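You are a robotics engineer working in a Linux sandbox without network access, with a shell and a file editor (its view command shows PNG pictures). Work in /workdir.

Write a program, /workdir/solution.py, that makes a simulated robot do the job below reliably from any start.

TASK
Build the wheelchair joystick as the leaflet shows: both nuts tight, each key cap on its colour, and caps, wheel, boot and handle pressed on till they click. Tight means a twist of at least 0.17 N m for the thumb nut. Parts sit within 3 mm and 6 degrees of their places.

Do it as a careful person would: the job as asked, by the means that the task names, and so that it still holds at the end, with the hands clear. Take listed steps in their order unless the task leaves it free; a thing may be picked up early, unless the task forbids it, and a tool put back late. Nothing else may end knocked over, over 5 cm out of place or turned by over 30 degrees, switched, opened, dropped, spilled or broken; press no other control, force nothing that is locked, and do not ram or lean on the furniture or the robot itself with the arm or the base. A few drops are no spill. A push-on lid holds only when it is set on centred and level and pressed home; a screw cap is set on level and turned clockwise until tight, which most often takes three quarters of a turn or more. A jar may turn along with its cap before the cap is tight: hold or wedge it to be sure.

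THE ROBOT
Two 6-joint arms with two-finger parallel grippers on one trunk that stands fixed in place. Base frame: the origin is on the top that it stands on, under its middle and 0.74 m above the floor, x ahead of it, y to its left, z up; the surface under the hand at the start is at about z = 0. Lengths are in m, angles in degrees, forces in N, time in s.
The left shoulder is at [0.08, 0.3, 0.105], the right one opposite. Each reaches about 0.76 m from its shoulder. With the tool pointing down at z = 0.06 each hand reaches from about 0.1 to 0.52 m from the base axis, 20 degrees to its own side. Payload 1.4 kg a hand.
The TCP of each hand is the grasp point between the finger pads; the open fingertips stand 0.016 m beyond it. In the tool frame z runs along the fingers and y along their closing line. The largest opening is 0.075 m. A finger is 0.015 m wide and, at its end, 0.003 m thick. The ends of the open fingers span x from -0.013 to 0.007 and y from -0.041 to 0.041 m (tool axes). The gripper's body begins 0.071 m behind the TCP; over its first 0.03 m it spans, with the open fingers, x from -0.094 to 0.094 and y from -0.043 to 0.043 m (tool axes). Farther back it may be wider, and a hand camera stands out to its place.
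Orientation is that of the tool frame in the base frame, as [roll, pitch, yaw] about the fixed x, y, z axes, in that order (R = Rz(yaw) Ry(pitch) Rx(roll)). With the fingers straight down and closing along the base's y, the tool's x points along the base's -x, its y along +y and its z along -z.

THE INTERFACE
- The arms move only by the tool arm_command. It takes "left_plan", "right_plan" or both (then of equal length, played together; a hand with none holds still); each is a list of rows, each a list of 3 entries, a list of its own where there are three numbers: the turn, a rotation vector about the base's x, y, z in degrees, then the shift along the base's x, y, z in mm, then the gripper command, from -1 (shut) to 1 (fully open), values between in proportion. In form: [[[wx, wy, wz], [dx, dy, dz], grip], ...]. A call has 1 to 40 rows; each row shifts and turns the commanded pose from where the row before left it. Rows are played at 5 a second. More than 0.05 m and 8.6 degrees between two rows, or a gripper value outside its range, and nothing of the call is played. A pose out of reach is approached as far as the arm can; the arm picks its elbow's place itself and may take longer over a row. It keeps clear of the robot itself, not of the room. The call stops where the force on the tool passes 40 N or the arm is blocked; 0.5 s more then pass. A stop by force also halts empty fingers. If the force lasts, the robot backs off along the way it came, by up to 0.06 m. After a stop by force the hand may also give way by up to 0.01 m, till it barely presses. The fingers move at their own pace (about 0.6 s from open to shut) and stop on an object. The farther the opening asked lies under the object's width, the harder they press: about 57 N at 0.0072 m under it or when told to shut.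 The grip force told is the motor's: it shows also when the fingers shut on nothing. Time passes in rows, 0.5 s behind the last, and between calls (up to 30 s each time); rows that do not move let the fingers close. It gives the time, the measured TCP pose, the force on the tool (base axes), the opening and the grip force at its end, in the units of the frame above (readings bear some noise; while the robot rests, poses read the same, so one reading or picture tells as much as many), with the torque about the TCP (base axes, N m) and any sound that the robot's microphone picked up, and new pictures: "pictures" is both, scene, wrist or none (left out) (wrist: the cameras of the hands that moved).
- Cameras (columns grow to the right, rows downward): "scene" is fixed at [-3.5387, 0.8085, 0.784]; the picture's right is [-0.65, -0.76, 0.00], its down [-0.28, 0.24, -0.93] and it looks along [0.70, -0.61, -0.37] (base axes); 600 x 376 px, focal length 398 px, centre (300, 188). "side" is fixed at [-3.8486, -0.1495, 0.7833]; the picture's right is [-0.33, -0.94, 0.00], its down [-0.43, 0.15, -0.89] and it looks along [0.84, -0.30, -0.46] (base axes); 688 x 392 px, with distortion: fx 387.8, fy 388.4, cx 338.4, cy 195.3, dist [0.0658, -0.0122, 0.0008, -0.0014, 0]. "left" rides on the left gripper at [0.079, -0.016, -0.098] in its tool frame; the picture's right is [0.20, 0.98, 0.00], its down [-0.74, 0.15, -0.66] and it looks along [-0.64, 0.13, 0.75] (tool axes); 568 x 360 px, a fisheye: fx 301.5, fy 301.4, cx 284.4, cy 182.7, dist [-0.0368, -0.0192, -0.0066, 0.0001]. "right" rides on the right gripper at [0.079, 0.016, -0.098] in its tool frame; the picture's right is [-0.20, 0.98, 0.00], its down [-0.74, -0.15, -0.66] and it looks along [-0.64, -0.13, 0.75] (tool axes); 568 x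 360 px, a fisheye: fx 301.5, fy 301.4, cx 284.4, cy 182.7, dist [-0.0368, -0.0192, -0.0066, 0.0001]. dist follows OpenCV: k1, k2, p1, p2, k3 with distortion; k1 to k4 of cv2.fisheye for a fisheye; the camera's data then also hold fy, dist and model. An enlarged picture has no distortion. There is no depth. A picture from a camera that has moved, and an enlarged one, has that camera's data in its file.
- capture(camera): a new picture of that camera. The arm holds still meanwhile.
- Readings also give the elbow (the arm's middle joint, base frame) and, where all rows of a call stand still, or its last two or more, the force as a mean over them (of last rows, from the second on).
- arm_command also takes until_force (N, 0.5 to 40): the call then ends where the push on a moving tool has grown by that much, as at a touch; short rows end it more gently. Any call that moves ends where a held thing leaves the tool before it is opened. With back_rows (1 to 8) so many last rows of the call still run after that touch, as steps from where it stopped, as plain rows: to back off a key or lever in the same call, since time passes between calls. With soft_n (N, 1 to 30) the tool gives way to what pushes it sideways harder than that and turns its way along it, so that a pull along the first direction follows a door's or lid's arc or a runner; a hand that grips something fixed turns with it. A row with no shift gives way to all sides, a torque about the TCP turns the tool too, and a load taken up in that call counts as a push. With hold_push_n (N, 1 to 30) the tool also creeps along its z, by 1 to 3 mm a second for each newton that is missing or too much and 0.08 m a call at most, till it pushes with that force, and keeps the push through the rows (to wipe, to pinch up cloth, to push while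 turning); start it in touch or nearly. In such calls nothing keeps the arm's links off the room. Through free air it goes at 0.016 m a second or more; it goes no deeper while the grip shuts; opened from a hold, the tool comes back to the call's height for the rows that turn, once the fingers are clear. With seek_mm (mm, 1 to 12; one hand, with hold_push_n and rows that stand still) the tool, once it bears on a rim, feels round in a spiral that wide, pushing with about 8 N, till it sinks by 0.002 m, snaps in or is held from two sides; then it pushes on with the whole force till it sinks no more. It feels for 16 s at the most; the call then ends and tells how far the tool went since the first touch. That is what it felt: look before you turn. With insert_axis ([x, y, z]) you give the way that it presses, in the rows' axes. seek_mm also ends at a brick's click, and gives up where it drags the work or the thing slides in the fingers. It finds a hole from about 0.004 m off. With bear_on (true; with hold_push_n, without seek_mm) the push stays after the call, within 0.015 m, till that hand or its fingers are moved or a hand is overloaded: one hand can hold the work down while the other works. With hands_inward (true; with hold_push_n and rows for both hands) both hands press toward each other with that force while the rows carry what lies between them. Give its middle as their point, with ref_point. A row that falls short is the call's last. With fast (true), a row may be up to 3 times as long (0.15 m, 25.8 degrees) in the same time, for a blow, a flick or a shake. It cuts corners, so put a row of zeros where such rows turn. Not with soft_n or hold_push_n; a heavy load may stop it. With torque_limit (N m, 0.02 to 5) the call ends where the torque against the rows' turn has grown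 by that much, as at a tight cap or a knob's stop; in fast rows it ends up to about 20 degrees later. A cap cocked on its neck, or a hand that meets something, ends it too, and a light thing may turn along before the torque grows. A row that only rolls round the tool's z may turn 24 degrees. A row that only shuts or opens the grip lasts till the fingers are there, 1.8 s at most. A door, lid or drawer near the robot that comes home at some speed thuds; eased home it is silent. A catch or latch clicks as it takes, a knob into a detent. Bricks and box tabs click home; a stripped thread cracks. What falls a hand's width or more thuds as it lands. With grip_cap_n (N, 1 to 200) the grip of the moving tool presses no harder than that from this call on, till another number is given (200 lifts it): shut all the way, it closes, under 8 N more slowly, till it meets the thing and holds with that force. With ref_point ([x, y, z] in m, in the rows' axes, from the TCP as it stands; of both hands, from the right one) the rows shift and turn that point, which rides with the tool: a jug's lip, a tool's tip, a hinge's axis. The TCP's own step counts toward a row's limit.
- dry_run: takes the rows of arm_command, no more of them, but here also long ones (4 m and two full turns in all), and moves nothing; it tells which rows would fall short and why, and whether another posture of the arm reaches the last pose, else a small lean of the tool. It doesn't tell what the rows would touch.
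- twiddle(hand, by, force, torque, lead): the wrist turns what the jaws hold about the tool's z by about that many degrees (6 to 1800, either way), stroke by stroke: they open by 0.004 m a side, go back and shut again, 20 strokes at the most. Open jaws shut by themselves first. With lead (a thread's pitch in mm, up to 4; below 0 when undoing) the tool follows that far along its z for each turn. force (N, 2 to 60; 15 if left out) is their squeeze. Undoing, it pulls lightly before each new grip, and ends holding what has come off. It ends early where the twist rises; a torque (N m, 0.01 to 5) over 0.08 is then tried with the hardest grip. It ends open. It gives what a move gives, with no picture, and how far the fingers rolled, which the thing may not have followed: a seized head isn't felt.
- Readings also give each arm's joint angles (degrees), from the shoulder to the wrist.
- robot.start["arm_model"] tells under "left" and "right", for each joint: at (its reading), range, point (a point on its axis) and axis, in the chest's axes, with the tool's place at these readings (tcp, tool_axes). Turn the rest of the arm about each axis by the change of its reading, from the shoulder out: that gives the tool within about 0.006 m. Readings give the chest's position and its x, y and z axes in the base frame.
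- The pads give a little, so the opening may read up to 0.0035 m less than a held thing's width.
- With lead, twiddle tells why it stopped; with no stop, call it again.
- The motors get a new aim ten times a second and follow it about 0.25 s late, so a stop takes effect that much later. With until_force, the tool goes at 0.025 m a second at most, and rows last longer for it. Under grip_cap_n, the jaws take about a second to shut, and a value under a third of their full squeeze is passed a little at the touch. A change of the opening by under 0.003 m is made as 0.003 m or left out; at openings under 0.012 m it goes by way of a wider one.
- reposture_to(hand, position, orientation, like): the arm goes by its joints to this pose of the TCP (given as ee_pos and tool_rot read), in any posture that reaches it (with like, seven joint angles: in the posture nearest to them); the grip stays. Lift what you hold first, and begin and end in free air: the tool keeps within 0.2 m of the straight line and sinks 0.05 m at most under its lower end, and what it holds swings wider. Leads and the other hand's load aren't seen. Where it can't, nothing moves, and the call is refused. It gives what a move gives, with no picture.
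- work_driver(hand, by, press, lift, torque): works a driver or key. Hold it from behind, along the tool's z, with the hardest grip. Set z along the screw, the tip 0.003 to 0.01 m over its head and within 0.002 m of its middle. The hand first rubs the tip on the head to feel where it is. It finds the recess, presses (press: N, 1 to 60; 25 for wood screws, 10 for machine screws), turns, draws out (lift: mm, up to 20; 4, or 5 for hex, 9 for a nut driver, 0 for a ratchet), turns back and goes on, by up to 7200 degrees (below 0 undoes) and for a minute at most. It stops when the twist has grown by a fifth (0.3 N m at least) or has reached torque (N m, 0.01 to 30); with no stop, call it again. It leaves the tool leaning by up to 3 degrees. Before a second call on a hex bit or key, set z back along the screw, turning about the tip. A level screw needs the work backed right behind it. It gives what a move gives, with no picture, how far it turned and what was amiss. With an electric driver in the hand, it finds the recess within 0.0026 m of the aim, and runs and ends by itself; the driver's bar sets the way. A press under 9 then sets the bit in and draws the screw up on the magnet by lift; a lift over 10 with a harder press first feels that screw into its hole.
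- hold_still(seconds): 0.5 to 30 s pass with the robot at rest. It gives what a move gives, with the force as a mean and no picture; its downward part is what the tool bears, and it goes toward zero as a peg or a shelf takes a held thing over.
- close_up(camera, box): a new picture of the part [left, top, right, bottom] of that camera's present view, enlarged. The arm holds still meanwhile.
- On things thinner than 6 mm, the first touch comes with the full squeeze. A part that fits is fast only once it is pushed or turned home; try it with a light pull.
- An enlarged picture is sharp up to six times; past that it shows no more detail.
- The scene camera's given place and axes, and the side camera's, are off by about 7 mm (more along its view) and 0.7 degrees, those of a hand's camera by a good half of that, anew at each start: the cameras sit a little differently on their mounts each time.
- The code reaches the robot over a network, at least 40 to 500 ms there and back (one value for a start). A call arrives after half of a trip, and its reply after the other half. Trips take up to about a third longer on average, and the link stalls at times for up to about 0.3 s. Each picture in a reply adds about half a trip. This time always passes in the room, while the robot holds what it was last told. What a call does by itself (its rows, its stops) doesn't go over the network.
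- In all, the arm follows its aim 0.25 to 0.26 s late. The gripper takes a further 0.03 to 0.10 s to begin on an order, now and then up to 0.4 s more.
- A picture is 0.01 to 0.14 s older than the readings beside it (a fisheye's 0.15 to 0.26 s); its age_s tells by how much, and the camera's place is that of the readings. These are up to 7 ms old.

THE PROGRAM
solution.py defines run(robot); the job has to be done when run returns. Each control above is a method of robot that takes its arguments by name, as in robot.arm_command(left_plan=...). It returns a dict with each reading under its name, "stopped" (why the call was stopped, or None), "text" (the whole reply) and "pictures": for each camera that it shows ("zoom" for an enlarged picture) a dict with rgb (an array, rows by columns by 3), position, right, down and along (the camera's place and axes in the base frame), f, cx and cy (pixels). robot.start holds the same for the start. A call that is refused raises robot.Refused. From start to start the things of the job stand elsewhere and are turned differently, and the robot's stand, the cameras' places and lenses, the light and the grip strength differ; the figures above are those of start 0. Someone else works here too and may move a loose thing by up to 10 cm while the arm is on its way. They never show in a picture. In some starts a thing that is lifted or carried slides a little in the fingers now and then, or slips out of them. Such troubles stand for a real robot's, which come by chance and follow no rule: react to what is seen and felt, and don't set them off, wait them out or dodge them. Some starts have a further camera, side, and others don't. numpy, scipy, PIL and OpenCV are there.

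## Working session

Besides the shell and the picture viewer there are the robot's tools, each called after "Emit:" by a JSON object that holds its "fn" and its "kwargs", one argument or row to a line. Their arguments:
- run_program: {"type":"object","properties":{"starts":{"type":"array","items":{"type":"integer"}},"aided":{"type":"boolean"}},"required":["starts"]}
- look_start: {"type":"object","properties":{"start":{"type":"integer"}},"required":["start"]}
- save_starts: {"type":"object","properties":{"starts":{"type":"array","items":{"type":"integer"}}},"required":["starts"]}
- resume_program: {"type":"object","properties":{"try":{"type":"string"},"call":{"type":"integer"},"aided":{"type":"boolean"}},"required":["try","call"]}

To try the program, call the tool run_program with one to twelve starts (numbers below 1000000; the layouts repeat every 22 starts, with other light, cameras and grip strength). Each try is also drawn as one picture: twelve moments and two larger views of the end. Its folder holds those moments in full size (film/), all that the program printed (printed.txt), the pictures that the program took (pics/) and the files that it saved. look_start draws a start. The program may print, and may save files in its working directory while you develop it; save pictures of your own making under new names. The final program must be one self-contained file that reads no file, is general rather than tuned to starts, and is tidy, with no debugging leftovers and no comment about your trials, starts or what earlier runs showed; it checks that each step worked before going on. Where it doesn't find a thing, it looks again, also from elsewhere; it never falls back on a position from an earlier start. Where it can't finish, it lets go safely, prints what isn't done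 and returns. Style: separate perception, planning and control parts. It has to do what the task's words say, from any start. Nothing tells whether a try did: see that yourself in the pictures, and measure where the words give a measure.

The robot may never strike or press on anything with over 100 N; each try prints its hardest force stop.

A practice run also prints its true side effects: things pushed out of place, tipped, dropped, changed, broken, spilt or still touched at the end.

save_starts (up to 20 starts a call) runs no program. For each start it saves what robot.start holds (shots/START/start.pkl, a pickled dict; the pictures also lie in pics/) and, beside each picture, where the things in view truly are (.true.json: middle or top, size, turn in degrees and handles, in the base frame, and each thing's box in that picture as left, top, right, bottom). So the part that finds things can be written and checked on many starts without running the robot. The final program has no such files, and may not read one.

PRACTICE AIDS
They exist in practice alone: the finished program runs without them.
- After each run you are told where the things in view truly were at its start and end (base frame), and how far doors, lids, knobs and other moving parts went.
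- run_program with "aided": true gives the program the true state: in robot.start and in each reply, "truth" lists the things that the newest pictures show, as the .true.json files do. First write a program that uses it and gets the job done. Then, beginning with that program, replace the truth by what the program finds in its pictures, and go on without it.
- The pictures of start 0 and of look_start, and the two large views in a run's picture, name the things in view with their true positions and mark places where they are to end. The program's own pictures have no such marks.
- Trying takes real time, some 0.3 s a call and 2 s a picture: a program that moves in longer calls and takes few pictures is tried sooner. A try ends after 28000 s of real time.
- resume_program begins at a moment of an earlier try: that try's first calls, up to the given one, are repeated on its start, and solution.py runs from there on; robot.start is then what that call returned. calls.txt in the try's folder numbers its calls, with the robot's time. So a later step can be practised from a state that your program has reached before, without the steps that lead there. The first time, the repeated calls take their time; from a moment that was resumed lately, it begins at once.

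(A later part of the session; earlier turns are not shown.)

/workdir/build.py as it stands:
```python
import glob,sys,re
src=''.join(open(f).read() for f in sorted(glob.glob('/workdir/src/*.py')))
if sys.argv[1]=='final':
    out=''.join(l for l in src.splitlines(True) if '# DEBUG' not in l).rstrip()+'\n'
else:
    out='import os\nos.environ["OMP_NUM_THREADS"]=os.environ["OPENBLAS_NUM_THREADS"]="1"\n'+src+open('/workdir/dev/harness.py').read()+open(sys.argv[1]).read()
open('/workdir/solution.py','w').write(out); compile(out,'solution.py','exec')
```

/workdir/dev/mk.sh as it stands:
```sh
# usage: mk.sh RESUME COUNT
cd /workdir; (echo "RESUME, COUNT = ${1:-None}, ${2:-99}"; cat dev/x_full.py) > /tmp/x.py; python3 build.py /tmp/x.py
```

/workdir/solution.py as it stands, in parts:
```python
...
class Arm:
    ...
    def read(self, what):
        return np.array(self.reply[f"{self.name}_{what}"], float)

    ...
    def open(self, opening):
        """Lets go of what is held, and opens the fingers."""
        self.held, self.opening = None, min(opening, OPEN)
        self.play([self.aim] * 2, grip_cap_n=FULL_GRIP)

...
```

```bash
cd /workdir && cat src/f_planning.py src/f_planning2.py
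```

```text
# ======================================================================================================================
# Planning: where a hand can be, and how it gets there
# ======================================================================================================================

TRAVEL_HEIGHT = 0.15
CARRY_HEIGHTS = (0.05, 0.08, 0.11)
LIMB_RADIUS = 0.045


def stance(arm, bearing, radius, height, lean=0.0, sway=0.0, roll=0.0):
    """A tool pose round an arm's base. The bearing counts toward the other arm, the roll away from it."""
    inward = -np.sign(arm.linkage.base[1])
    return (flat_pose(*arm.linkage.base[:2], bearing * inward, height) @ shift(radius) @ about("y", -lean)
            @ about("x", sway) @ DOWN @ about("z", roll * inward))


def reach(arm, tool, margin=2.0):
    """The motor angles for a tool pose, or None if a joint would come near its end or the elbow near straight."""
    angles = arm.calibration.motor_angles(tool)
    if angles is None or angles[2] < arm.linkage.crank + (7 + 3 * margin) * DEG:
        return None
    low, high = arm.linkage.limits.T
    return angles if np.all((angles > low + margin * DEG) & (angles < high - margin * DEG)) else None


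def straight(arm, start, end):
    """Motor angles along a straight line of the tool, or None if any of it is out of reach."""
    step = step_between(start, end)
    count = int(max(np.linalg.norm(step[3:]) / (12 * MM), np.linalg.norm(step[:3]) / (4 * DEG))) + 1
    path = [reach(arm, nudge(start, step * k / count), 0.0) for k in range(1, count + 1)]
    return None if any(angles is None for angles in path) else path


def least_gap(points, obstacles):
    middle = points.mean(0)
    size = np.linalg.norm(points - middle, axis=1).max()
    least = 0.05
    for pieces, frame in obstacles:
        local, centre = apply(inverse(frame), points), apply(inverse(frame), middle)
        for piece in pieces:
            if np.linalg.norm(centre - piece.centre) - piece.radius - size < least:
                near = local[np.linalg.norm(local - piece.centre, axis=1) < piece.radius + least]
                if len(near):
                    least = min(least, piece.gap(near).min())
    return least


def gaps(world, arm, angles, points, ignore=()):
    """How far the arm, and these points that ride with its tool, are from the parts, the fixtures and the walls."""
    tool, joints, axes = arm.linkage.joints(angles + arm.calibration.error(angles))
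    tool, joints = arm.calibration.foot @ tool, apply(arm.calibration.foot, joints)
    points = apply(tool, points)
    links = np.r_[np.linspace(joints[2], joints[3], 6),
                  [joints[4], joints[4] + 0.06 * axes[4], apply(tool, (-0.044, 0, -0.125))]]
    limbs = min(piece.gap(apply(inverse(frame), links)).min() for (piece,), frame in world.fixtures
                if piece is not world.pedestals[arm.name][0][0])
    return (least_gap(points, world.obstacles(arm, ignore)),
            min(least_gap(points, world.fixtures), limbs - LIMB_RADIUS),
            min(world.wall_gap(points), world.wall_gap(links[3:]) - LIMB_RADIUS))


def clearance(world, arm, angles, points, ignore=()):
    return min(gaps(world, arm, angles, points, ignore))


def raised(arm, tool, height=TRAVEL_HEIGHT):
    """The highest pose straight above the tool's that the arm reaches, up to a height."""
    best = tool
    for rise in np.arange(0.01, height - tool[2, 3] + 0.005, 0.01):
        if reach(arm, shift(z=rise) @ tool) is None:
            break
        best = shift(z=rise) @ tool
    return best


def way_out(world, arm, margin):
    """Motor angles that take a hand which stands right by the leaflet along the sheet, away from its middle."""
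    points = arm.outline_points()
    for (wedge,), frame in world.leaflet:
        side = np.sign(apply(inverse(frame), arm.aimed[:3, 3])[0] - wedge.centre[0])
        for length in np.arange(0, 0.25, 0.02):
            goal = pose(frame[:3, 0] * side * length) @ arm.aimed
            if least_gap(apply(goal, points), world.leaflet) > margin:
                return straight(arm, arm.aimed, goal) if length else None
    return None


def ways_over(arm, goal, height):
    """Paths of motor angles up to a height, across and down to a goal, each with the part that goes across."""
    top, over = raised(arm, arm.aimed, height), raised(arm, goal, height)
    up, down = straight(arm, arm.aimed, top) or [arm.aim_angles], straight(arm, over, goal)
    first, last = up[-1], reach(arm, over, 0.5)
    if down is None or last is None:
        return
    ways = [[first, last]]
    for swing, hub in itertools.product((0, 25, -25), ((0.22, 0.15, 5), (0.16, 0.21, 22))):
        folded = arm.linkage.angles(stance(arm, 0, *hub))[1:5]
        ways.append([first, *(np.r_[end[0] + swing * DEG, folded, end[5]] for end in (first, last)), last])
    for way in ways if height == TRAVEL_HEIGHT else ways[:1]:
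        across = [angles for a, b in zip(way, way[1:])
                  for angles in np.linspace(a, b, 2 + int(np.abs(b - a).max() / (4 * DEG)))]
        yield up + across + down, across


def routes(world, arm, goal, margin):
    """Paths of motor angles that take the tool to a goal, the better ones first. A load is carried low if it can be."""
    points, tight = arm.outline_points(), []
    low = CARRY_HEIGHTS if arm.held and not any(thing.lost for thing in world.things) else ()
    for height in (*low, TRAVEL_HEIGHT):
        for path, across in ways_over(arm, goal, height):
            room = np.array([(*gaps(world, arm, angles, points),
                              apply(arm.calibration.true_tool(angles), points)[:, 2].min() - 10 * MM)
                             for angles in across])
            if room.min() >= margin:
                yield path
            elif height == TRAVEL_HEIGHT and np.all(room.min(0) > np.minimum(1 * MM, room[0] - 2 * MM)):
                tight.append((np.minimum(room.min(1), margin).mean() + room.min(), path))
    yield from (path for _, path in sorted(tight, key=lambda entry: -entry[0]))


def turning(arm, start, axis, degrees, drop=0.0, step=6.0):
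    """Motor angles that turn the tool clockwise from a pose about an upright axis through a point, sinking as it goes."""
    path = [reach(arm, pose(axis - (0, 0, drop * share)) @ about("z", -degrees * share) @ pose(-axis) @ start, 0.0)
            for share in np.linspace(0, 1, 2 + int(abs(degrees) / step))]
    if any(angles is None for angles in path):
        raise Setback("a turn of the hand is out of reach")
    return path


HOVER = 16 * MM
LEANS = (0, 12, 22, 32, 40, -15, -28, -38)
RIGHTING_LEANS = (33, -33, 26, -26)


class Grasp:
    """A way for an arm to take a thing: the tool's pose in the thing's frame, and the fingers' opening."""

    def __init__(self, arm, kind, grip, yaw, lean, spare=22 * MM):
        self.arm, self.grip, self.yaw, self.lean = arm, grip, yaw, lean
        self.tool = grip.tool(yaw, lean)
        self.opening = min(grip.width + spare, OPEN)
        self.rise = kind.high[2] - grip.tips[2] + HOVER

    def righted(self, kind):
        """The same grasp of a lying part, in the frame of the part as it stands."""
        result = copy.copy(self)
        result.tool = inverse(kind.rest) @ self.tool
        return result


def above(tool, rise):
    """The pose from which the hand comes down to a tool pose; a leaning hand comes in part along its fingers."""
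    way = unit((0, 0, 1) - tool[:3, 2])
    return pose(way * rise / way[2]) @ tool


def hand_room(world, grasp, tool, ignore):
    """The least clearance of a hand that comes down to a pose; negative if it cannot get there."""
    heights = (0, grasp.rise / 3, grasp.rise, grasp.rise + 8 * MM)
    stages = [reach(grasp.arm, above(tool, height)) for height in heights]
    if any(angles is None for angles in stages):
        return -1.0
    points = hand_points(grasp.opening)
    room = apply(tool, points[points[:, 2] < -20 * MM])[:, 2].min() - 2 * MM
    for angles in stages[:3]:
        if room > 0:
            room = min(room, clearance(world, grasp.arm, angles, points, ignore))
    return room


def grasp_cost(world, thing, grasp, frame, ignore=()):
    """What speaks against taking a thing, or setting it down, in this way at a place; infinite if it cannot be done."""
    tool = frame @ grasp.tool
    room = hand_room(world, grasp, tool, [thing, *ignore])
    if room < 2.5 * MM:
        return np.inf
    angles = reach(grasp.arm, tool)
    stretch = max(1 - (angles[2] - grasp.arm.linkage.crank) / (35 * DEG), 0)
    return 3 * max(1 - room / (14 * MM), 0) ** 2 + abs(grasp.lean) / 25 + (angles[5] / (130 * DEG)) ** 2 + 2 * stretch


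def grasps_for(world, thing, arms, leans=LEANS, yaws=None, ignore=()):
    """The possible grasps of a thing where it stands, each with its cost, the best first."""
    rated, kind = [], thing.kind
    for arm, (rank, grip), lean in itertools.product(arms, enumerate(kind.grips), leans):
        for yaw in yaws or grip.yaws:
            for spare, penalty in ((22 * MM, 0), (12 * MM, 0.7)):
                grasp = Grasp(arm, kind, grip, yaw, lean, spare)
                cost = grasp_cost(world, thing, grasp, thing.pose, ignore)
                rated.append((cost + penalty + 0.3 * rank, grasp))
                if cost < 1 + abs(lean) / 25:
                    break
    return sorted((entry for entry in rated if entry[0] < np.inf), key=lambda entry: entry[0])


def around(arm, bearing, radius, yaw=0.0):
    """A level pose on the table round an arm's base, turned by a yaw from pointing straight away from it."""
    return flat_pose(*arm.linkage.base[:2], bearing) @ flat_pose(radius, 0, yaw)


def polar(arm, frame):
    """A pose's bearing and radius round an arm's base, and its yaw from pointing straight away from it."""
    x, y = frame[:2, 3] - arm.linkage.base[:2]
    bearing = np.arctan2(y, x) / DEG
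    return bearing, np.hypot(x, y), wrap(yaw_of(frame) - bearing)


def seating_yaws(step):
    """The hand's yaws in a part's frame with which it can be seated."""
    return [yaw for yaw in step.kind.grips[0].yaws if not step.kind.period or (yaw - step.yaw) % step.kind.period == 0]


def can_seat_from(world, arm, thing, step, frame):
    """Whether the arm could take a step's part well from a place, in a grasp with which it can be seated."""
    grasps = (Grasp(arm, step.kind, step.kind.grips[0], yaw, 0) for yaw in seating_yaws(step))
    return any(grasp_cost(world, thing, grasp, frame) < 2.5 for grasp in grasps)


def aligned(hold, step):
    """The hold of a part that repeats as it turns, renamed so that the hand has the step's yaw in the part's frame."""
    off = yaw_of(inverse(hold) @ DOWN) - step.yaw
    return hold @ about("z", off - (wrap(off, step.kind.period) if step.kind.period else 0))


def bench_allows(world, arm, frame):
    """Whether the arm can do every step with the case at this place."""
    _, radius, yaw = polar(arm, frame)
    if not 0.255 < radius < 0.325 or abs(yaw) > 27:
        return False
    works = [(x * MM, 0.064, roll) for x in STUDS for roll in (-95, -45, 0, 45, 95)] + [(0.03, 0.155, 0)]
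    for x, height, roll in works:
        angles = reach(arm, levelled(frame) @ flat_pose(x, 0, roll, height - frame[2, 3]) @ DOWN)
        if angles is None or clearance(world, arm, angles, hand_points(0.04), world.things) < 12 * MM:
            return False
    return True


def room_round(room_at, kind, frame):
    return room_at(apply(frame, kind.skin[::2])).min()


def benches(world, arm):
    """Places at which to build, each with what speaks against it, the best first."""
    room_at, rated = world.free_space(world.built), []
    for bearing, radius, yaw in itertools.product(range(-75, 80, 3), (0.275, 0.29, 0.305), (0, -10, 10, -20, 20)):
        frame = around(arm, bearing, radius, yaw)
        room = room_round(room_at, CASE, frame)
        if room > 16 * MM:
            cost = 6 * max(1 - room / (65 * MM), 0) ** 2 + (yaw / 25) ** 2 + max(bearing - 20, 0) / 60
            rated.append((cost + abs(radius - 0.29) * 8, frame))
    return sorted(rated, key=lambda entry: entry[0])


def spots(world, arm, thing, kind):
    """Free places from which the arm can take a part well, each with what speaks against it, the best first."""
    room_at, rated = world.free_space(world.group(thing)), []
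    for bearing, radius in itertools.product(range(-100, 100, 4), np.arange(0.22, 0.41, 0.02)):
        place = around(arm, bearing, radius)
        if room_at(place[:3, 3]) < 25 * MM:
            continue
        for yaw in range(-180, 180, 20):
            frame = place @ about("z", yaw)
            room = room_round(room_at, kind, frame)
            if room > (13 if kind.long else 16) * MM:
                cost = 4 * max(1 - room / (55 * MM), 0) ** 2 + ((radius - 0.3) / 0.09) ** 2
                cost += 0.7 * distance(frame, thing.pose) + ((yaw / 70) ** 2 if kind.period == 360 else 0)
                rated.append((cost, frame))
    return sorted(rated, key=lambda entry: entry[0])


def best_place(world, thing, grasp, places, allows=None):
    """Of the rated places, the best at which a thing in this grasp can be set down, with its cost."""
    best, tried = (np.inf, None), 0
    for cost, frame in places:
        if cost >= best[0] or tried > 25:
            break
        angles = reach(grasp.arm, frame @ grasp.tool, 5.0)
        if angles is not None and cost + (angles[5] / (130 * DEG)) ** 2 < best[0]:
            tried += 1
            total = cost + grasp_cost(world, thing, grasp, frame)
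            if total < best[0] and (allows is None or allows(frame)):
                best = total, frame
    return best


def transfers(world, thing, kind, places, allows=None):
    """Ways to take a thing with either arm and set it down as the given kind: grasp, grasp as set down, and place."""
    leans = LEANS if kind is thing.kind else RIGHTING_LEANS
    for lean_set in (leans[:1], leans[1:]) if kind is thing.kind else (leans,):
        options = []
        for cost, grasp in grasps_for(world, thing, world.arms, lean_set)[:40]:
            if len(options) >= 4:
                break
            setting = grasp if kind is thing.kind else grasp.righted(thing.kind)
            total, frame = best_place(world, thing, setting, places, allows)
            if frame is not None:
                options.append((cost + total, grasp, setting, frame))
        yield from (option[1:] for option in sorted(options, key=lambda option: option[0]))


def blocker_of(world, thing):
    """A loose neighbour without which a thing could be taken."""
    for other in sorted(world.loose, key=lambda other: distance(other.pose, thing.pose)):
        if other is not thing and distance(other.pose, thing.pose) < 0.2:
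            if grasps_for(world, thing, world.arms, ignore=[other]):
                return other
    return None
```

```bash
cd /workdir && sh dev/mk.sh && python3 -c "import ast;ast.parse(open('solution.py').read())" && cat dev/harness.py
```

```text
# ---- development harness (not in the final file)
import os, pickle, time, traceback, glob, json
cv2.setNumThreads(1)
np.set_printoptions(precision=2, suppress=True, linewidth=250)
U = np.repeat([DEG, MM], 3)
_LOG = {'f': None, 'n': 0}
def log(*a):
    s = ' '.join(f'{x:.3f}' if isinstance(x, (float, np.floating)) else str(x) for x in a)
    if _LOG['f']: _LOG['f'].write(f"[{_LOG['n']}] {s}\n"); _LOG['f'].flush()
    elif not _LOG.get('quiet'): print(s)
def note(arm):
    r = arm.reply
    extra = {k: v for k, v in r.items() if not k.startswith(('left_', 'right_', 'chest', 'left j', 'right j')) and k not in ('head pan, tilt', 'text', 'pictures', 'truth', 'clock', 'stopped', 'arm_model')}
    return f"t={r['clock']} z={arm.tool[2,3]/MM:.1f} lag={step_between(arm.aim, arm.told)/U} F={arm.read('force')} Tz={arm.read('wrist_torque')} w={arm.width/MM:.0f} gf={arm.read('grasp_force')} stop={r['stopped']} {extra or ''}"
class Recorder:
    def __init__(s, robot, first=0):
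        s.robot, s.start, s.Refused = robot, robot.start, robot.Refused
        s.f = open('calls.pkl', 'wb'); _LOG['f'] = open('log.txt', 'w'); _LOG['n'] = first; s.truth = {}
        pickle.dump(('start', {}, robot.start), s.f); s.last = robot.start
    def watch(s, r):
        used = set()
        gap = lambda t: min([np.linalg.norm(e[0] - np.array(t['centre']) / MM) for e in s.truth.get(t['name'], [])], default=0)
        for t in sorted(r.get('truth', []), key=gap) if isinstance(r, dict) else []:
            if 'ball' in t['name']: continue
            c = np.array(t['centre']) / MM; same = s.truth.setdefault(t['name'], [])
            many = 3 if 'cap' in t['name'] else 2 if 'nut' in t['name'] else 1
            near = min((e for e in same if id(e) not in used), key=lambda e: np.linalg.norm(e[0] - c), default=None)
            if near is None or (len(same) < many and np.linalg.norm(near[0] - c) > 10): same.append([c, t['yaw'], t['tilt']]); used.add(id(same[-1])); continue
            used.add(id(near))
            if np.linalg.norm(near[0] - c) > 0.7 or abs(near[2] - t['tilt']) > 1.5 or abs(wrap(near[1] - t['yaw'])) > 1.5:
                log('      TRUTH', t['name'], c, 'yaw', t['yaw'], 'tilt', t['tilt'], 'moved', c - near[0]); near[:] = c, t['yaw'], t['tilt']
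    def __getattr__(s, name):
        def call(**k):
            _LOG['n'] += 1
            r = getattr(s.robot, name)(**k); s.last = r
            pickle.dump((name, k, r), s.f); s.f.flush()
            s.watch(r)
            return r
        return call
class Replay:
    class Refused(Exception): pass
    def __init__(s, folder):
        s.f = open(folder + '/calls.pkl', 'rb'); s.start = pickle.load(s.f)[2]
    def __getattr__(s, name):
        def call(**k):
            n, _, r = pickle.load(s.f); _LOG['n'] += 1; s.last = r
            if n != name: raise EOFError(f'replay diverged at {_LOG["n"]}: {n} vs {name}')
            return r
        return call
def calls(folder):
    f = open(folder + '/calls.pkl', 'rb')
    while True:
        try: yield pickle.load(f)
        except EOFError: return
ALLKINDS = lambda: {v.name: v for v in list(globals().values()) + list(CAPS.values()) + [k for v in globals().values() if isinstance(v, dict) for l in v.values() if isinstance(l, (list, tuple)) for k in l] if isinstance(v, Kind)}
class _P(pickle.Pickler):
    def persistent_id(s, o):
        if isinstance(o, Kind): return ('kind', o.name)
        if isinstance(o, (Recorder, Replay)): return ('robot', 0)
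        if isinstance(o, type) and globals().get(o.__name__) is o: return ('class', o.__name__)
        if isinstance(o, dict) and 'pictures' in o and o['pictures']: return ('reply', {k: v for k, v in o.items() if k != 'pictures'})
def dump_state(job, name=None):
    name = name or f"state_{_LOG['n']}.pkl"
    with open(name, 'wb') as f: _P(f).dump(job)
    log('STATE', name)
def load_state(path, robot):
    class L(pickle.Unpickler):
        def persistent_load(s, i): return {'kind': lambda: ALLKINDS()[i[1]], 'robot': lambda: robot, 'class': lambda: globals()[i[1]], 'reply': lambda: i[1]}[i[0]]()
    return L(open(path, 'rb')).load()
def resume(robot, path):
    return load_state('/workdir/runs/' + path, Recorder(robot, int(path.split('_')[-1][:-4])))
def truth(job, *names):
    r = job.right.robot.last
    return [(t['name'], t['centre'], t['yaw'], t['tilt'], t['foot_top_z']) for t in r.get('truth', []) if not names or any(n in t['name'] for n in names)]
def overlay(pic,scene,gain=1.6,up=1,all_=False):
    im=(255*(pic.rgb/255.)**(1/gain)).astype('uint8'); im=cv2.resize(im,None,fx=up,fy=up,interpolation=cv2.INTER_CUBIC)
    for k,(pieces,fr) in enumerate(scene):
        if all_:
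            for pc in pieces:
                a,b=pc.outline(apply(inverse(fr),pic.camera[:3,3]))
                for p,q in zip(a,b):
                    uv=(pic.pixels(apply(fr,np.linspace(p,q,6)))+.5)*up-.5; cv2.polylines(im,[np.int32(np.clip(uv,-3e3,3e3)*16)],False,(255,0,255),1,cv2.LINE_AA,4)
        else:
            P=visible_outline(pic,pieces,fr,scene[:k]+scene[k+1:])[0]
            if len(P):
                for u in (pic.pixels(P)+.5)*up-.5: cv2.circle(im,tuple(np.int32(u*16)),12,[(255,0,255),(0,255,255),(255,255,0),(0,255,0)][k%4],-1,cv2.LINE_AA,4)
    return im

def show(pic,pieces,fit):
    if _LOG['f']:
        _LOG['k']=_LOG.get('k',0)+1
        cv2.imwrite(f"ov_{_LOG['n']}_{_LOG['k']}.jpg",overlay(pic,[(pieces,fit.pose)]+[r for r in pic.riders if r[0] is not pieces])[...,::-1])
```

Emit:
{"fn": "run_program", "kwargs": {
  "starts": [4,3,12,6,0,9,15,1],
  "aided": true
}}

```text
start 4: the program ran to its end; ended at 1800 s after 811 calls; force stops 0; side effects: none; picture: runs/031_start4/film.png
truly, at the start (base frame, m): joystick case middle [0.258, -0.181, 0.028], turned 91.0 degrees; stick unit middle [0.178, -0.142, 0.043], turned -56.0 degrees; circuit board middle [0.279, -0.02, 0.01], turned 92.0 degrees; joystick cover middle [0.401, 0.015, 0.01], turned 116.0 degrees; thumb nut middle [0.246, -0.617, 0.007], turned -23.0 degrees; thumb nut middle [0.409, -0.207, 0.007], turned -67.0 degrees; key cap middle [0.442, -0.432, 0.006], turned -169.0 degrees; key cap middle [0.341, -0.216, 0.006], turned 44.0 degrees; key cap middle [0.214, -0.479, 0.006], turned -132.0 degrees; speed wheel middle [0.427, -0.387, 0.008], turned -72.0 degrees; rubber boot middle [0.369, -0.297, 0.013], turned 28.0 degrees; stick handle middle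 [0.135, -0.403, 0.014], turned 13.0 degrees; joystick leaflet middle [0.584, -0.163, 0.133], turned -88.0 degrees; calculator middle [0.64, 0.2, 0.01], turned -98.0 degrees; target ball middle [0.233, 0.592, 0.035], turned -90.0 degrees; cone holder middle [0.355, 0.69, 0.011], turned -90.0 degrees
truly, at the end (base frame, m): joystick case middle [0.309, -0.445, 0.028], turned -42.0 degrees; stick unit middle [0.331, -0.465, 0.047], turned -132.0 degrees; circuit board middle [0.286, -0.425, 0.018], turned -42.0 degrees; joystick cover middle [0.309, -0.446, 0.043], turned -42.0 degrees; thumb nut middle [0.366, -0.497, 0.05], turned -31.0 degrees; thumb nut middle [0.252, -0.394, 0.05], turned -158.0 degrees; key cap middle [0.312, -0.424, 0.05], turned -90.0 degrees; key cap middle [0.3, -0.438, 0.05], turned 91.0 degrees; key cap middle [0.288, -0.451, 0.05], turned -32.0 degrees; speed wheel middle [0.277, -0.417, 0.053], turned -69.0 degrees; rubber boot middle [0.369, -0.297, 0.013], turned 28.0 degrees; stick handle middle [0.135, -0.403, 0.014], turned 13.0 degrees; target ball middle [0.233, 0.592, 0.035], turned -90.0 degrees; target ball middle [0.157, 0.636, 0.035], turned -90.0 degrees; ball holder middle [0.195, 0.68, 0.006], turned -90.0 degrees; joystick leaflet middle [0.584, -0.163, 0.133], turned -88.0 degrees
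Setback with the rubber boot: the rubber boot is not where it was.
Setback with the rubber boot: the rubber boot is not where it was.
Setback with the rubber boot: the rubber boot is not where it was.
Setback with the rubber boot: the rubber boot is not where it was.
Setback with the rubber boot: the rubber boot is not where it was.
Setback with the rubber boot: the rubber boot is not where it was.
Stopped: the rubber boot could not be fitted. Not done: rubber boot, handle.
calls 811 clock 1800.2 cpu 178

start 3: the program ran to its end; ended at 1342 s after 542 calls; force stops 0; side effects: none; picture: runs/031_start3/film.png
truly, at the start (base frame, m): joystick case middle [0.171, -0.207, 0.028], turned -89.0 degrees; stick unit middle [0.354, -0.334, 0.043], turned -40.0 degrees; circuit board middle [0.28, -0.164, 0.01], turned 127.0 degrees; joystick cover middle [0.37, 0.092, 0.01], turned -101.0 degrees; thumb nut middle [0.312, -0.075, 0.007], turned -149.0 degrees; thumb nut middle [0.377, -0.391, 0.007], turned -2.0 degrees; key cap middle [0.379, -0.24, 0.006], turned 95.0 degrees; key cap middle [0.256, -0.259, 0.006], turned -75.0 degrees; speed wheel middle [0.355, -0.134, 0.008], turned 124.0 degrees; rubber boot middle [0.391, -0.072, 0.013], turned -137.0 degrees; joystick leaflet middle [0.563, -0.101, 0.133], turned -90.0 degrees; calculator middle [0.64, 0.3, 0.01], turned -98.0 degrees; ruler middle [0.66, -0.57, 0.002], turned -82.0 degrees; target ball middle [0.233, 0.692, 0.035], turned -90.0 degrees
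truly, at the end (base frame, m): joystick case middle [0.207, -0.076, 0.028], turned 35.0 degrees; circuit board middle [0.181, -0.093, 0.018], turned 35.0 degrees; joystick cover middle [0.207, -0.076, 0.044], turned 35.0 degrees; thumb nut middle [0.312, -0.075, 0.007], turned -149.0 degrees; thumb nut middle [0.144, -0.12, 0.052], turned 151.0 degrees; key cap middle [0.379, -0.24, 0.006], turned 95.0 degrees; key cap middle [0.256, -0.259, 0.006], turned -75.0 degrees; key cap middle [0.155, -0.384, 0.006], turned -8.0 degrees; speed wheel middle [0.355, -0.134, 0.008], turned 124.0 degrees; rubber boot middle [0.391, -0.072, 0.013], turned -137.0 degrees; stick handle middle [0.124, -0.461, 0.014], turned -95.0 degrees; target ball middle [0.233, 0.692, 0.035], turned -90.0 degrees; target ball middle [0.157, 0.736, 0.035], turned -90.0 degrees; target ball middle [0.233, 0.78, 0.035], turned -90.0 degrees; ball holder middle [0.195, 0.78, 0.006], turned -90.0 degrees
Setback with the thumb nut: a turn of the hand is out of reach.
Setback with the thumb nut: a turn of the hand is out of reach.
Setback with the thumb nut: a turn of the hand is out of reach.
Setback with the thumb nut: a turn of the hand is out of reach.
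Setback with the thumb nut: a turn of the hand is out of reach.
Setback with the thumb nut: a turn of the hand is out of reach.
Stopped: the thumb nut could not be fitted. Not done: thumb nut, thumb nut, green cap, yellow cap, red cap, speed wheel, rubber boot, handle.
calls 542 clock 1341.9 cpu 179

start 12: the program ran to its end; ended at 1582 s after 585 calls; force stops 0; side effects: none; picture: runs/031_start12/film.png
truly, at the start (base frame, m): joystick case middle [0.128, 0.15, 0.028], turned 7.0 degrees; stick unit middle [0.151, 0.307, 0.043], turned -30.0 degrees; circuit board middle [0.307, 0.199, 0.01], turned 2.0 degrees; joystick cover middle [0.313, 0.408, 0.01], turned -27.0 degrees; thumb nut middle [0.316, 0.259, 0.007], turned 132.0 degrees; thumb nut middle [0.166, -0.059, 0.007], turned -116.0 degrees; key cap middle [0.267, 0.105, 0.006], turned 133.0 degrees; key cap middle [0.376, 0.272, 0.006], turned 165.0 degrees; key cap middle [0.318, -0.1, 0.006], turned -69.0 degrees; speed wheel middle [0.418, -0.113, 0.008], turned 35.0 degrees; rubber boot middle [0.419, 0.207, 0.013], turned 147.0 degrees; stick handle middle [0.245, -0.19, 0.014], turned -169.0 degrees; joystick leaflet middle [0.603, 0.16, 0.133], turned -79.0 degrees; ruler middle [0.66, -0.27, 0.002], turned -82.0 degrees; calculator middle [0.64, 0.6, 0.01], turned -98.0 degrees
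truly, at the end (base frame, m): joystick case middle [0.242, -0.08, 0.028], turned 43.0 degrees; stick unit middle [0.151, 0.307, 0.043], turned -30.0 degrees; circuit board middle [0.219, -0.102, 0.018], turned 43.0 degrees; joystick cover middle [0.313, 0.408, 0.01], turned -27.0 degrees; thumb nut middle [0.316, 0.259, 0.007], turned 132.0 degrees; thumb nut middle [0.444, -0.391, 0.007], turned 143.0 degrees; key cap middle [0.022, 0.097, 0.006], turned -51.0 degrees; key cap middle [0.376, 0.272, 0.006], turned 165.0 degrees; key cap middle [0.345, -0.43, 0.006], turned -29.0 degrees; speed wheel middle [0.388, -0.426, 0.008], turned 15.0 degrees; rubber boot middle [0.419, 0.207, 0.013], turned 147.0 degrees; stick handle middle [0.454, -0.339, 0.014], turned 175.0 degrees
Setback with the stick unit: the speed wheel is not where it was.
Setback with the stick unit: the stick unit cannot be brought within reach.
Setback with the stick unit: the stick unit cannot be brought within reach.
Setback with the stick unit: there is no free way for the hand.
Setback with the stick unit: there is no free way for the hand.
Setback with the stick unit: there is no free way for the hand.
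Stopped: the stick unit could not be fitted. Not done: stick unit, cover, thumb nut, thumb nut, green cap, yellow cap, red cap, speed wheel, rubber boot, handle.
calls 585 clock 1581.8 cpu 486

start 6: the program ran to its end; ended at 2247 s after 852 calls; force stops 0; side effects: none; picture: runs/031_start6/film.png
truly, at the start (base frame, m): joystick case middle [0.373, -0.135, 0.028], turned 44.0 degrees; stick unit middle [0.347, -0.048, 0.043], turned -36.0 degrees; joystick cover middle [0.152, 0.062, 0.01], turned -50.0 degrees; thumb nut middle [0.61, -0.164, 0.007], turned 178.0 degrees; thumb nut middle [0.528, -0.459, 0.007], turned -142.0 degrees; key cap middle [0.484, -0.318, 0.006], turned 90.0 degrees; key cap middle [0.26, -0.439, 0.006], turned 114.0 degrees; speed wheel middle [0.37, -0.368, 0.008], turned -106.0 degrees; rubber boot middle [0.261, -0.248, 0.013], turned 24.0 degrees; stick handle middle [0.441, -0.163, 0.014], turned 128.0 degrees; calculator middle [0.24, 0.382, 0.01], turned -53.0 degrees; joystick leaflet middle [0.486, 0.078, 0.133], turned -45.0 degrees
truly, at the end (base frame, m): joystick case middle [0.269, -0.514, 0.028], turned -40.0 degrees; stick unit middle [0.291, -0.532, 0.047], turned -40.0 degrees; circuit board middle [0.245, -0.494, 0.018], turned -40.0 degrees; joystick cover middle [0.268, -0.513, 0.043], turned -39.0 degrees; thumb nut middle [0.328, -0.563, 0.05], turned 91.0 degrees; thumb nut middle [0.209, -0.464, 0.05], turned 71.0 degrees; key cap middle [0.27, -0.492, 0.05], turned 145.0 degrees; key cap middle [0.259, -0.506, 0.05], turned -58.0 degrees; key cap middle [0.247, -0.519, 0.05], turned 144.0 degrees; speed wheel middle [0.235, -0.486, 0.053], turned -134.0 degrees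; rubber boot middle [0.291, -0.532, 0.057], turned -40.0 degrees; stick handle middle [0.441, -0.163, 0.014], turned 128.0 degrees; calculator middle [0.24, 0.382, 0.01], turned -53.0 degrees; joystick leaflet middle [0.486, 0.078, 0.133], turned -45.0 degrees
Setback with the thumb nut: the thumb nut is not where it was.
Setback with the rubber boot: the rubber boot is not where it was.
Setback with the handle: the handle cannot be brought within reach.
Setback with the handle: the handle cannot be brought within reach.
Setback with the handle: the handle cannot be brought within reach.
Setback with the handle: the handle cannot be brought within reach.
Setback with the handle: the handle cannot be brought within reach.
Setback with the handle: the handle cannot be brought within reach.
Stopped: the handle could not be fitted. Not done: handle.
calls 852 clock 2246.9 cpu 322

start 0: the program ran to its end; ended at 1623 s after 734 calls; force stops 0; side effects: none; picture: runs/031_start0/film.png
truly, at the start (base frame, m): joystick case middle [0.325, -0.176, 0.028], turned -42.0 degrees; stick unit middle [0.326, 0.008, 0.043], turned -148.0 degrees; circuit board middle [0.197, -0.264, 0.01], turned -77.0 degrees; joystick cover middle [0.17, 0.143, 0.01], turned 47.0 degrees; thumb nut middle [0.382, -0.024, 0.007], turned 34.0 degrees; key cap middle [0.542, -0.228, 0.006], turned -103.0 degrees; key cap middle [0.278, -0.427, 0.006], turned 45.0 degrees; key cap middle [0.234, -0.186, 0.006], turned -28.0 degrees; speed wheel middle [0.341, -0.057, 0.008], turned -101.0 degrees; rubber boot middle [0.424, -0.304, 0.013], turned 68.0 degrees; stick handle middle [0.522, -0.163, 0.014], turned -64.0 degrees; calculator middle [0.24, 0.382,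 0.01], turned -53.0 degrees; joystick leaflet middle [0.555, 0.013, 0.133], turned -47.0 degrees
truly, at the end (base frame, m): joystick case middle [0.367, -0.216, 0.028], turned 26.0 degrees; stick unit middle [0.279, -0.519, 0.043], turned 53.0 degrees; circuit board middle [0.14, -0.275, 0.01], turned -87.0 degrees; joystick cover middle [0.453, -0.429, 0.01], turned -39.0 degrees; thumb nut middle [0.304, -0.627, 0.007], turned -4.0 degrees; thumb nut middle [0.173, -0.496, 0.007], turned 3.0 degrees; key cap middle [0.314, -0.595, 0.006], turned 72.0 degrees; key cap middle [0.27, -0.578, 0.006], turned -117.0 degrees; speed wheel middle [0.208, -0.522, 0.008], turned -146.0 degrees; rubber boot middle [0.418, -0.506, 0.013], turned 29.0 degrees; stick handle middle [0.367, -0.571, 0.014], turned 137.0 degrees; calculator middle [0.24, 0.382, 0.01], turned -53.0 degrees
Setback with the circuit board: the circuit board is not where it was.
Setback with the circuit board: the circuit board cannot be brought within reach.
Setback with the circuit board: the circuit board cannot be brought within reach.
Setback with the circuit board: there is no free way for the hand.
Setback with the circuit board: the circuit board cannot be brought within reach.
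Setback with the circuit board: the circuit board cannot be brought within reach.
Stopped: the circuit board could not be fitted. Not done: circuit board, stick unit, cover, thumb nut, thumb nut, green cap, yellow cap, red cap, speed wheel, rubber boot, handle.
calls 734 clock 1623.1 cpu 368

start 9: the program ran to its end; ended at 2136 s after 993 calls; force stops 0; side effects: none; picture: runs/031_start9/film.png
truly, at the start (base frame, m): joystick case middle [0.356, -0.21, 0.028], turned -49.0 degrees; stick unit middle [0.121, 0.028, 0.043], turned -40.0 degrees; circuit board middle [0.358, -0.056, 0.01], turned -143.0 degrees; joystick cover middle [0.239, 0.023, 0.01], turned 123.0 degrees; thumb nut middle [0.23, -0.127, 0.007], turned -3.0 degrees; thumb nut middle [0.559, -0.333, 0.007], turned 116.0 degrees; key cap middle [0.245, -0.275, 0.006], turned 140.0 degrees; key cap middle [0.203, -0.288, 0.006], turned 67.0 degrees; speed wheel middle [0.421, -0.378, 0.008], turned -140.0 degrees; rubber boot middle [0.187, -0.347, 0.013], turned 124.0 degrees; stick handle middle [0.495, -0.393, 0.014], turned -46.0 degrees; calculator middle [0.24, 0.382, 0.01], turned -53.0 degrees; joystick leaflet middle [0.542, 0.02, 0.133], turned -33.0 degrees
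truly, at the end (base frame, m): joystick case middle [0.261, -0.5, 0.028], turned -45.0 degrees; stick unit middle [0.282, -0.521, 0.047], turned -45.0 degrees; circuit board middle [0.239, -0.478, 0.018], turned -46.0 degrees; joystick cover middle [0.261, -0.5, 0.043], turned -46.0 degrees; thumb nut middle [0.207, -0.445, 0.05], turned -118.0 degrees; thumb nut middle [0.315, -0.555, 0.05], turned -56.0 degrees; key cap middle [0.245, -0.275, 0.006], turned 140.0 degrees; key cap middle [0.203, -0.288, 0.006], turned 67.0 degrees; key cap middle [0.24, -0.504, 0.05], turned 26.0 degrees; speed wheel middle [0.421, -0.378, 0.008], turned -140.0 degrees; rubber boot middle [0.187, -0.347, 0.013], turned 124.0 degrees; stick handle middle [0.495, -0.393, 0.014], turned -46.0 degrees; calculator middle [0.24, 0.382, 0.01], turned -53.0 degrees
Setback with the circuit board: the case slipped out of the fingers.
Setback with the cover: the cover does not go into its seat.
Setback with the cover: the cover does not go into its seat.
Setback with the green cap: the green cap did not click.
Setback with the green cap: the green cap did not click.
Setback with the green cap: the green cap did not click.
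Setback with the green cap: the green cap did not click.
Setback with the green cap: the green cap did not click.
Setback with the green cap: the green cap did not click.
Stopped: the green cap could not be fitted. Not done: green cap, yellow cap, red cap, speed wheel, rubber boot, handle.
calls 993 clock 2136.2 cpu 215

start 15: the program ran to its end; ended at 2642 s after 1301 calls; force stops 0; side effects: none; picture: runs/031_start15/film.png
truly, at the start (base frame, m): joystick case middle [0.233, -0.001, 0.028], turned 160.0 degrees; stick unit middle [0.262, -0.116, 0.043], turned 14.0 degrees; circuit board middle [0.115, 0.173, 0.01], turned -125.0 degrees; joystick cover middle [0.333, 0.341, 0.01], turned 83.0 degrees; thumb nut middle [0.239, -0.295, 0.007], turned -11.0 degrees; key cap middle [0.393, -0.05, 0.006], turned 144.0 degrees; key cap middle [0.248, 0.16, 0.006], turned 177.0 degrees; rubber boot middle [0.308, 0.14, 0.013], turned -127.0 degrees; stick handle middle [0.399, -0.197, 0.014], turned -167.0 degrees; joystick leaflet middle [0.552, 0.144, 0.133], turned -86.0 degrees; ruler middle [0.66, -0.37, 0.002], turned -82.0 degrees; calculator middle [0.64, 0.5, 0.01], turned -98.0 degrees
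truly, at the end (base frame, m): joystick case middle [0.325, -0.429, 0.028], turned -21.0 degrees; stick unit middle [0.353, -0.439, 0.047], turned -21.0 degrees; circuit board middle [0.296, -0.418, 0.018], turned -21.0 degrees; joystick cover middle [0.324, -0.428, 0.043], turned -20.0 degrees; thumb nut middle [0.253, -0.402, 0.05], turned -77.0 degrees; thumb nut middle [0.397, -0.456, 0.05], turned -61.0 degrees; key cap middle [0.319, -0.407, 0.05], turned 164.0 degrees; key cap middle [0.313, -0.424, 0.05], turned -113.0 degrees; key cap middle [0.307, -0.441, 0.05], turned -65.0 degrees; speed wheel middle [0.284, -0.414, 0.053], turned 92.0 degrees; rubber boot middle [0.353, -0.439, 0.057], turned 126.0 degrees; stick handle middle [0.399, -0.197, 0.014], turned -167.0 degrees; joystick leaflet middle [0.552, 0.144, 0.133], turned -86.0 degrees
Setback with the cover: the cover slipped out of the fingers.
Setback with the cover: the cover does not go into its seat.
Setback with the cover: the cover does not go into its seat.
Setback with the green cap: the green cap did not click.
Setback with the rubber boot: the rubber boot is not where it was.
Setback with the rubber boot: the rubber boot did not click.
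Setback with the handle: the handle cannot be brought within reach.
Setback with the handle: the handle cannot be brought within reach.
Setback with the handle: the handle cannot be brought within reach.
Setback with the handle: the handle cannot be brought within reach.
Setback with the handle: the handle cannot be brought within reach.
Setback with the handle: the handle cannot be brought within reach.
Stopped: the handle could not be fitted. Not done: handle.
calls 1301 clock 2642.2 cpu 315

start 1: the program ran to its end; ended at 2048 s after 981 calls; force stops 0; side effects: jp case is still touched; picture: runs/031_start1/film.png
truly, at the start (base frame, m): joystick case middle [0.259, -0.133, 0.028], turned 10.0 degrees; stick unit middle [0.327, -0.038, 0.043], turned 76.0 degrees; circuit board middle [0.121, 0.031, 0.01], turned 59.0 degrees; joystick cover middle [0.291, 0.203, 0.01], turned 178.0 degrees; thumb nut middle [0.264, 0.093, 0.007], turned 131.0 degrees; thumb nut middle [0.382, -0.442, 0.007], turned 5.0 degrees; key cap middle [0.437, -0.317, 0.006], turned -53.0 degrees; key cap middle [0.353, 0.04, 0.006], turned 94.0 degrees; speed wheel middle [0.409, -0.112, 0.008], turned 61.0 degrees; stick handle middle [0.393, -0.028, 0.014], turned -179.0 degrees; calculator middle [0.64, 0.4, 0.01], turned -98.0 degrees; joystick leaflet middle [0.599, 0.025, 0.133], turned -94.0 degrees; ruler middle [0.66, -0.47, 0.002], turned -82.0 degrees
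truly, at the end (base frame, m): joystick case middle [0.218, -0.254, 0.158], turned 16.0 degrees; stick unit middle [0.244, -0.247, 0.181], turned 16.0 degrees; circuit board middle [0.189, -0.263, 0.144], turned 15.0 degrees; joystick cover middle [0.215, -0.255, 0.174], turned 16.0 degrees; thumb nut middle [0.141, -0.276, 0.174], turned -77.0 degrees; thumb nut middle [0.382, -0.442, 0.007], turned 5.0 degrees; key cap middle [0.437, -0.317, 0.006], turned -53.0 degrees; key cap middle [0.217, -0.011, 0.006], turned -45.0 degrees; key cap middle [0.353, 0.04, 0.006], turned 94.0 degrees; speed wheel middle [0.409, -0.112, 0.008], turned 61.0 degrees; rubber boot middle [0.102, -0.156, 0.013], turned 143.0 degrees; stick handle middle [0.393, -0.028, 0.014], turned -179.0 degrees; target ball middle [0.233, 0.792, 0.035], turned -90.0 degrees
Setback with the cover: the cover does not go into its seat.
Setback with the cover: the cover does not go into its seat.
Setback with the cover: the cover does not go into its seat.
Setback with the cover: the cover does not go into its seat.
Setback with the thumb nut: the cover is not where it was.
Setback with the thumb nut: the case is not where it was.
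Setback with the thumb nut: the case is not where it was.
Setback with the thumb nut: something lies under the case.
Setback with the thumb nut: something lies under the case.
Setback with the thumb nut: something lies under the case.
Stopped: the thumb nut could not be fitted. Not done: thumb nut, thumb nut, green cap, yellow cap, red cap, speed wheel, rubber boot, handle.
calls 981 clock 2047.7 cpu 248
```

```bash
cd /workdir && cat dev/sh.sh && for s in 4 6; do echo "=== $s"; grep -E "fingers|found|FOUND|TAKE|PUT|STEP|SETBACK|stop=[^N]" runs/031_start$s/log.txt | cut -c1-170; done
```

```text
# usage: sh.sh RUN FROM TO WIDTH [pattern to drop]
cd /workdir; d=$(ls -d runs/$1* | tail -1); awk -v a=${2:-0} -v b=${3:-99999} '{n=substr($1,2)+0; if ($1 !~ /^\[[0-9]+\]$/ || (n>=a && n<=b)) print}' $d/log.txt | sed 's/ reply t=[0-9.]* / /; s/stop=None//; s/{.head pan, tilt.: [^]]*]}//; s/  */ /g; s/\[ /[/g' | grep -v -E "dry every|target ball" | grep -v -E "${5:-zzzz}" | cut -c1-${4:-200}
=== 4
[34] fingers [ 8.41  0.88 -4.35] 0.779
[60] fingers [-4.44 -2.39  1.  ] 0.851
[128] found [('cover', array([393.34,   8.8 ,   0.31]), False), ('case', array([ 246.3 , -184.6 ,   -0.53]), False), ('circuit board', array([270.6 , -23.57,  -0.03]), Fa
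[129] TAKE case [ 246.3  -184.6    -0.53] right 0 0 75.000
[140] PUT case [ 303.11 -457.85    0.  ] -43.000
[149] STEP circuit board
[150] TAKE circuit board [270.6  -23.57  -0.03] right 0 0 40.000
[207] STEP stick unit
[208] TAKE stick unit [ 166.73 -143.88    0.49] right 0 0 32.000
[235] STEP cover
[236] TAKE cover [393.34   8.8    0.31] right 0 0 75.000
[296] STEP thumb nut
[297] TAKE thumb nut [ 396.42 -213.47    0.05] right 30 0 43.500
[415] right reply t=991.7 z=65.7 lag=[  1.46  -2.57 124.14  24.79  -4.29  16.74] F=[-0.4  0.3 -0.4] Tz=[-0.02 -0.1  -0.03] w=20 gf=55.7 stop=stopped in row 14 (right hand
[433] STEP thumb nut
[434] TAKE thumb nut [ 223.69 -620.7     0.12] right 285 0 43.500
[554] right reply t=1375.3 z=65.4 lag=[  1.52  -3.93 116.23  25.8   -7.52  28.84] F=[ 0.9 -0.9  0.4] Tz=[ 0.06  0.09 -0.03] w=20 gf=55.3 stop=stopped in row 15 (right han
[571] STEP green cap
[572] TAKE green cap [ 194.99 -482.67    0.08] right 285 0 36.000
[602] STEP yellow cap
[603] TAKE yellow cap [ 328.43 -221.53   -0.08] right 345 0 36.000
[630] STEP red cap
[631] TAKE red cap [ 424.59 -439.74   -0.  ] right 345 0 36.000
[661] STEP speed wheel
[662] TAKE speed wheel [ 410.7  -394.94    0.11] right 315 0 43.500
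[689] STEP rubber boot
[690] TAKE rubber boot [ 354.26 -303.27    0.06] right 0 0 63.000
[693] SETBACK the rubber boot is not where it was
[712] FOUND rubber boot [ 354.19 -303.46   -0.74] 3.161
[712] STEP rubber boot
[713] TAKE rubber boot [ 354.19 -303.46   -0.74] right 0 0 63.000
[716] SETBACK the rubber boot is not where it was
[735] FOUND rubber boot [ 354.18 -303.32   -0.69] 4.592
[735] STEP rubber boot
[736] TAKE rubber boot [ 354.18 -303.32   -0.69] right 0 0 63.000
[739] SETBACK the rubber boot is not where it was
[758] FOUND rubber boot [ 354.04 -303.61   -0.55] 5.794
[758] STEP rubber boot
[759] TAKE rubber boot [ 354.04 -303.61   -0.55] right 345 0 63.000
[762] SETBACK the rubber boot is not where it was
[781] FOUND rubber boot [ 353.92 -303.3    -0.53] 2.065
[781] STEP rubber boot
[782] TAKE rubber boot [ 353.92 -303.3    -0.53] right 0 0 63.000
[785] SETBACK the rubber boot is not where it was
[804] FOUND rubber boot [ 354.13 -303.32   -0.5 ] -7.312
[804] STEP rubber boot
[805] TAKE rubber boot [ 354.13 -303.32   -0.5 ] right 0 0 63.000
[808] SETBACK the rubber boot is not where it was
=== 6
[34] fingers [-5.94 -0.54  0.63] 0.794
[58] fingers [-3.09  2.3   3.52] 0.821
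[125] found [('cover', array([144.79,  65.65,  -0.04]), False), ('case', array([ 366.82, -131.68,   -0.53]), False), ('circuit board', array([ 91.05, -76.76,  -0.06]), Fa
[126] TAKE case [ 366.82 -131.68   -0.53] right 0 0 75.000
[135] PUT case [ 254.05 -515.61    0.  ] -38.000
[143] STEP circuit board
[144] TAKE circuit board [ 91.05 -76.76  -0.06] right 90 0 40.000
[153] PUT circuit board [232.39 -79.46   0.  ] 32.000
[163] TAKE circuit board [234.34 -83.49   0.08] right 0 0 40.000
[187] STEP stick unit
[188] TAKE stick unit [340.3  -44.12   0.54] right 270 0 32.000
[217] STEP cover
[218] TAKE cover [144.79  65.65  -0.04] right 0 0 75.000
[246] STEP thumb nut
[247] TAKE thumb nut [ 520.65 -455.2    -0.04] right 75 0 43.500
[370] right reply t=1022.4 z=65.3 lag=[  8.77   3.29 124.41  15.59  -9.52  21.1 ] F=[ 0.7 -0.7  0.3] Tz=[-0.02 -0.03 -0.01] w=21 gf=60.2 stop=stopped in row 14 (right han
[387] STEP thumb nut
[388] TAKE thumb nut [ 520.69 -455.     -0.09] right 255 0 43.500
[391] SETBACK the thumb nut is not where it was
[410] FOUND lying handle [ 435.18 -158.53   -0.1 ] -50.122
[410] FOUND thumb nut [ 603.17 -159.86   -0.02] 7.374
[410] STEP thumb nut
[411] TAKE thumb nut [ 603.17 -159.86   -0.02] right 30 32 43.500
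[421] PUT thumb nut [ 348.38 -217.41    0.  ] -4.000
[430] TAKE thumb nut [ 348.32 -219.01   -0.02] right 15 0 43.500
[554] right reply t=1552.0 z=64.1 lag=[  8.9    1.71 131.2   21.7   -9.53  34.42] F=[ 0.2 -0.3  0.4] Tz=[0.06 0.06 0.04] w=21 gf=60.2 stop=stopped in row 13 (right hand):
[570] STEP green cap
[571] TAKE green cap [ 253.62 -434.51   -0.2 ] right 45 0 36.000
[605] STEP yellow cap
[606] TAKE yellow cap [  92.49 -164.26   -0.13] right 30 0 36.000
[640] STEP red cap
[641] TAKE red cap [ 477.57 -313.49    0.05] right 0 0 36.000
[668] STEP speed wheel
[669] TAKE speed wheel [ 363.45 -363.91    0.1 ] right 345 0 43.500
[697] STEP rubber boot
[698] TAKE rubber boot [ 253.95 -243.97    0.23] right 0 0 63.000
[701] SETBACK the rubber boot is not where it was
[720] FOUND rubber boot [ 253.63 -244.12   -0.01] 6.815
[720] STEP rubber boot
[721] TAKE rubber boot [ 253.63 -244.12   -0.01] right 15 0 63.000
[754] STEP handle
[754] SETBACK the handle cannot be brought within reach
[773] STEP handle
[773] SETBACK the handle cannot be brought within reach
[792] STEP handle
[792] SETBACK the handle cannot be brought within reach
[811] STEP handle
[811] SETBACK the handle cannot be brought within reach
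[830] STEP handle
[830] SETBACK the handle cannot be brought within reach
[849] STEP handle
[849] SETBACK the handle cannot be brought within reach
```

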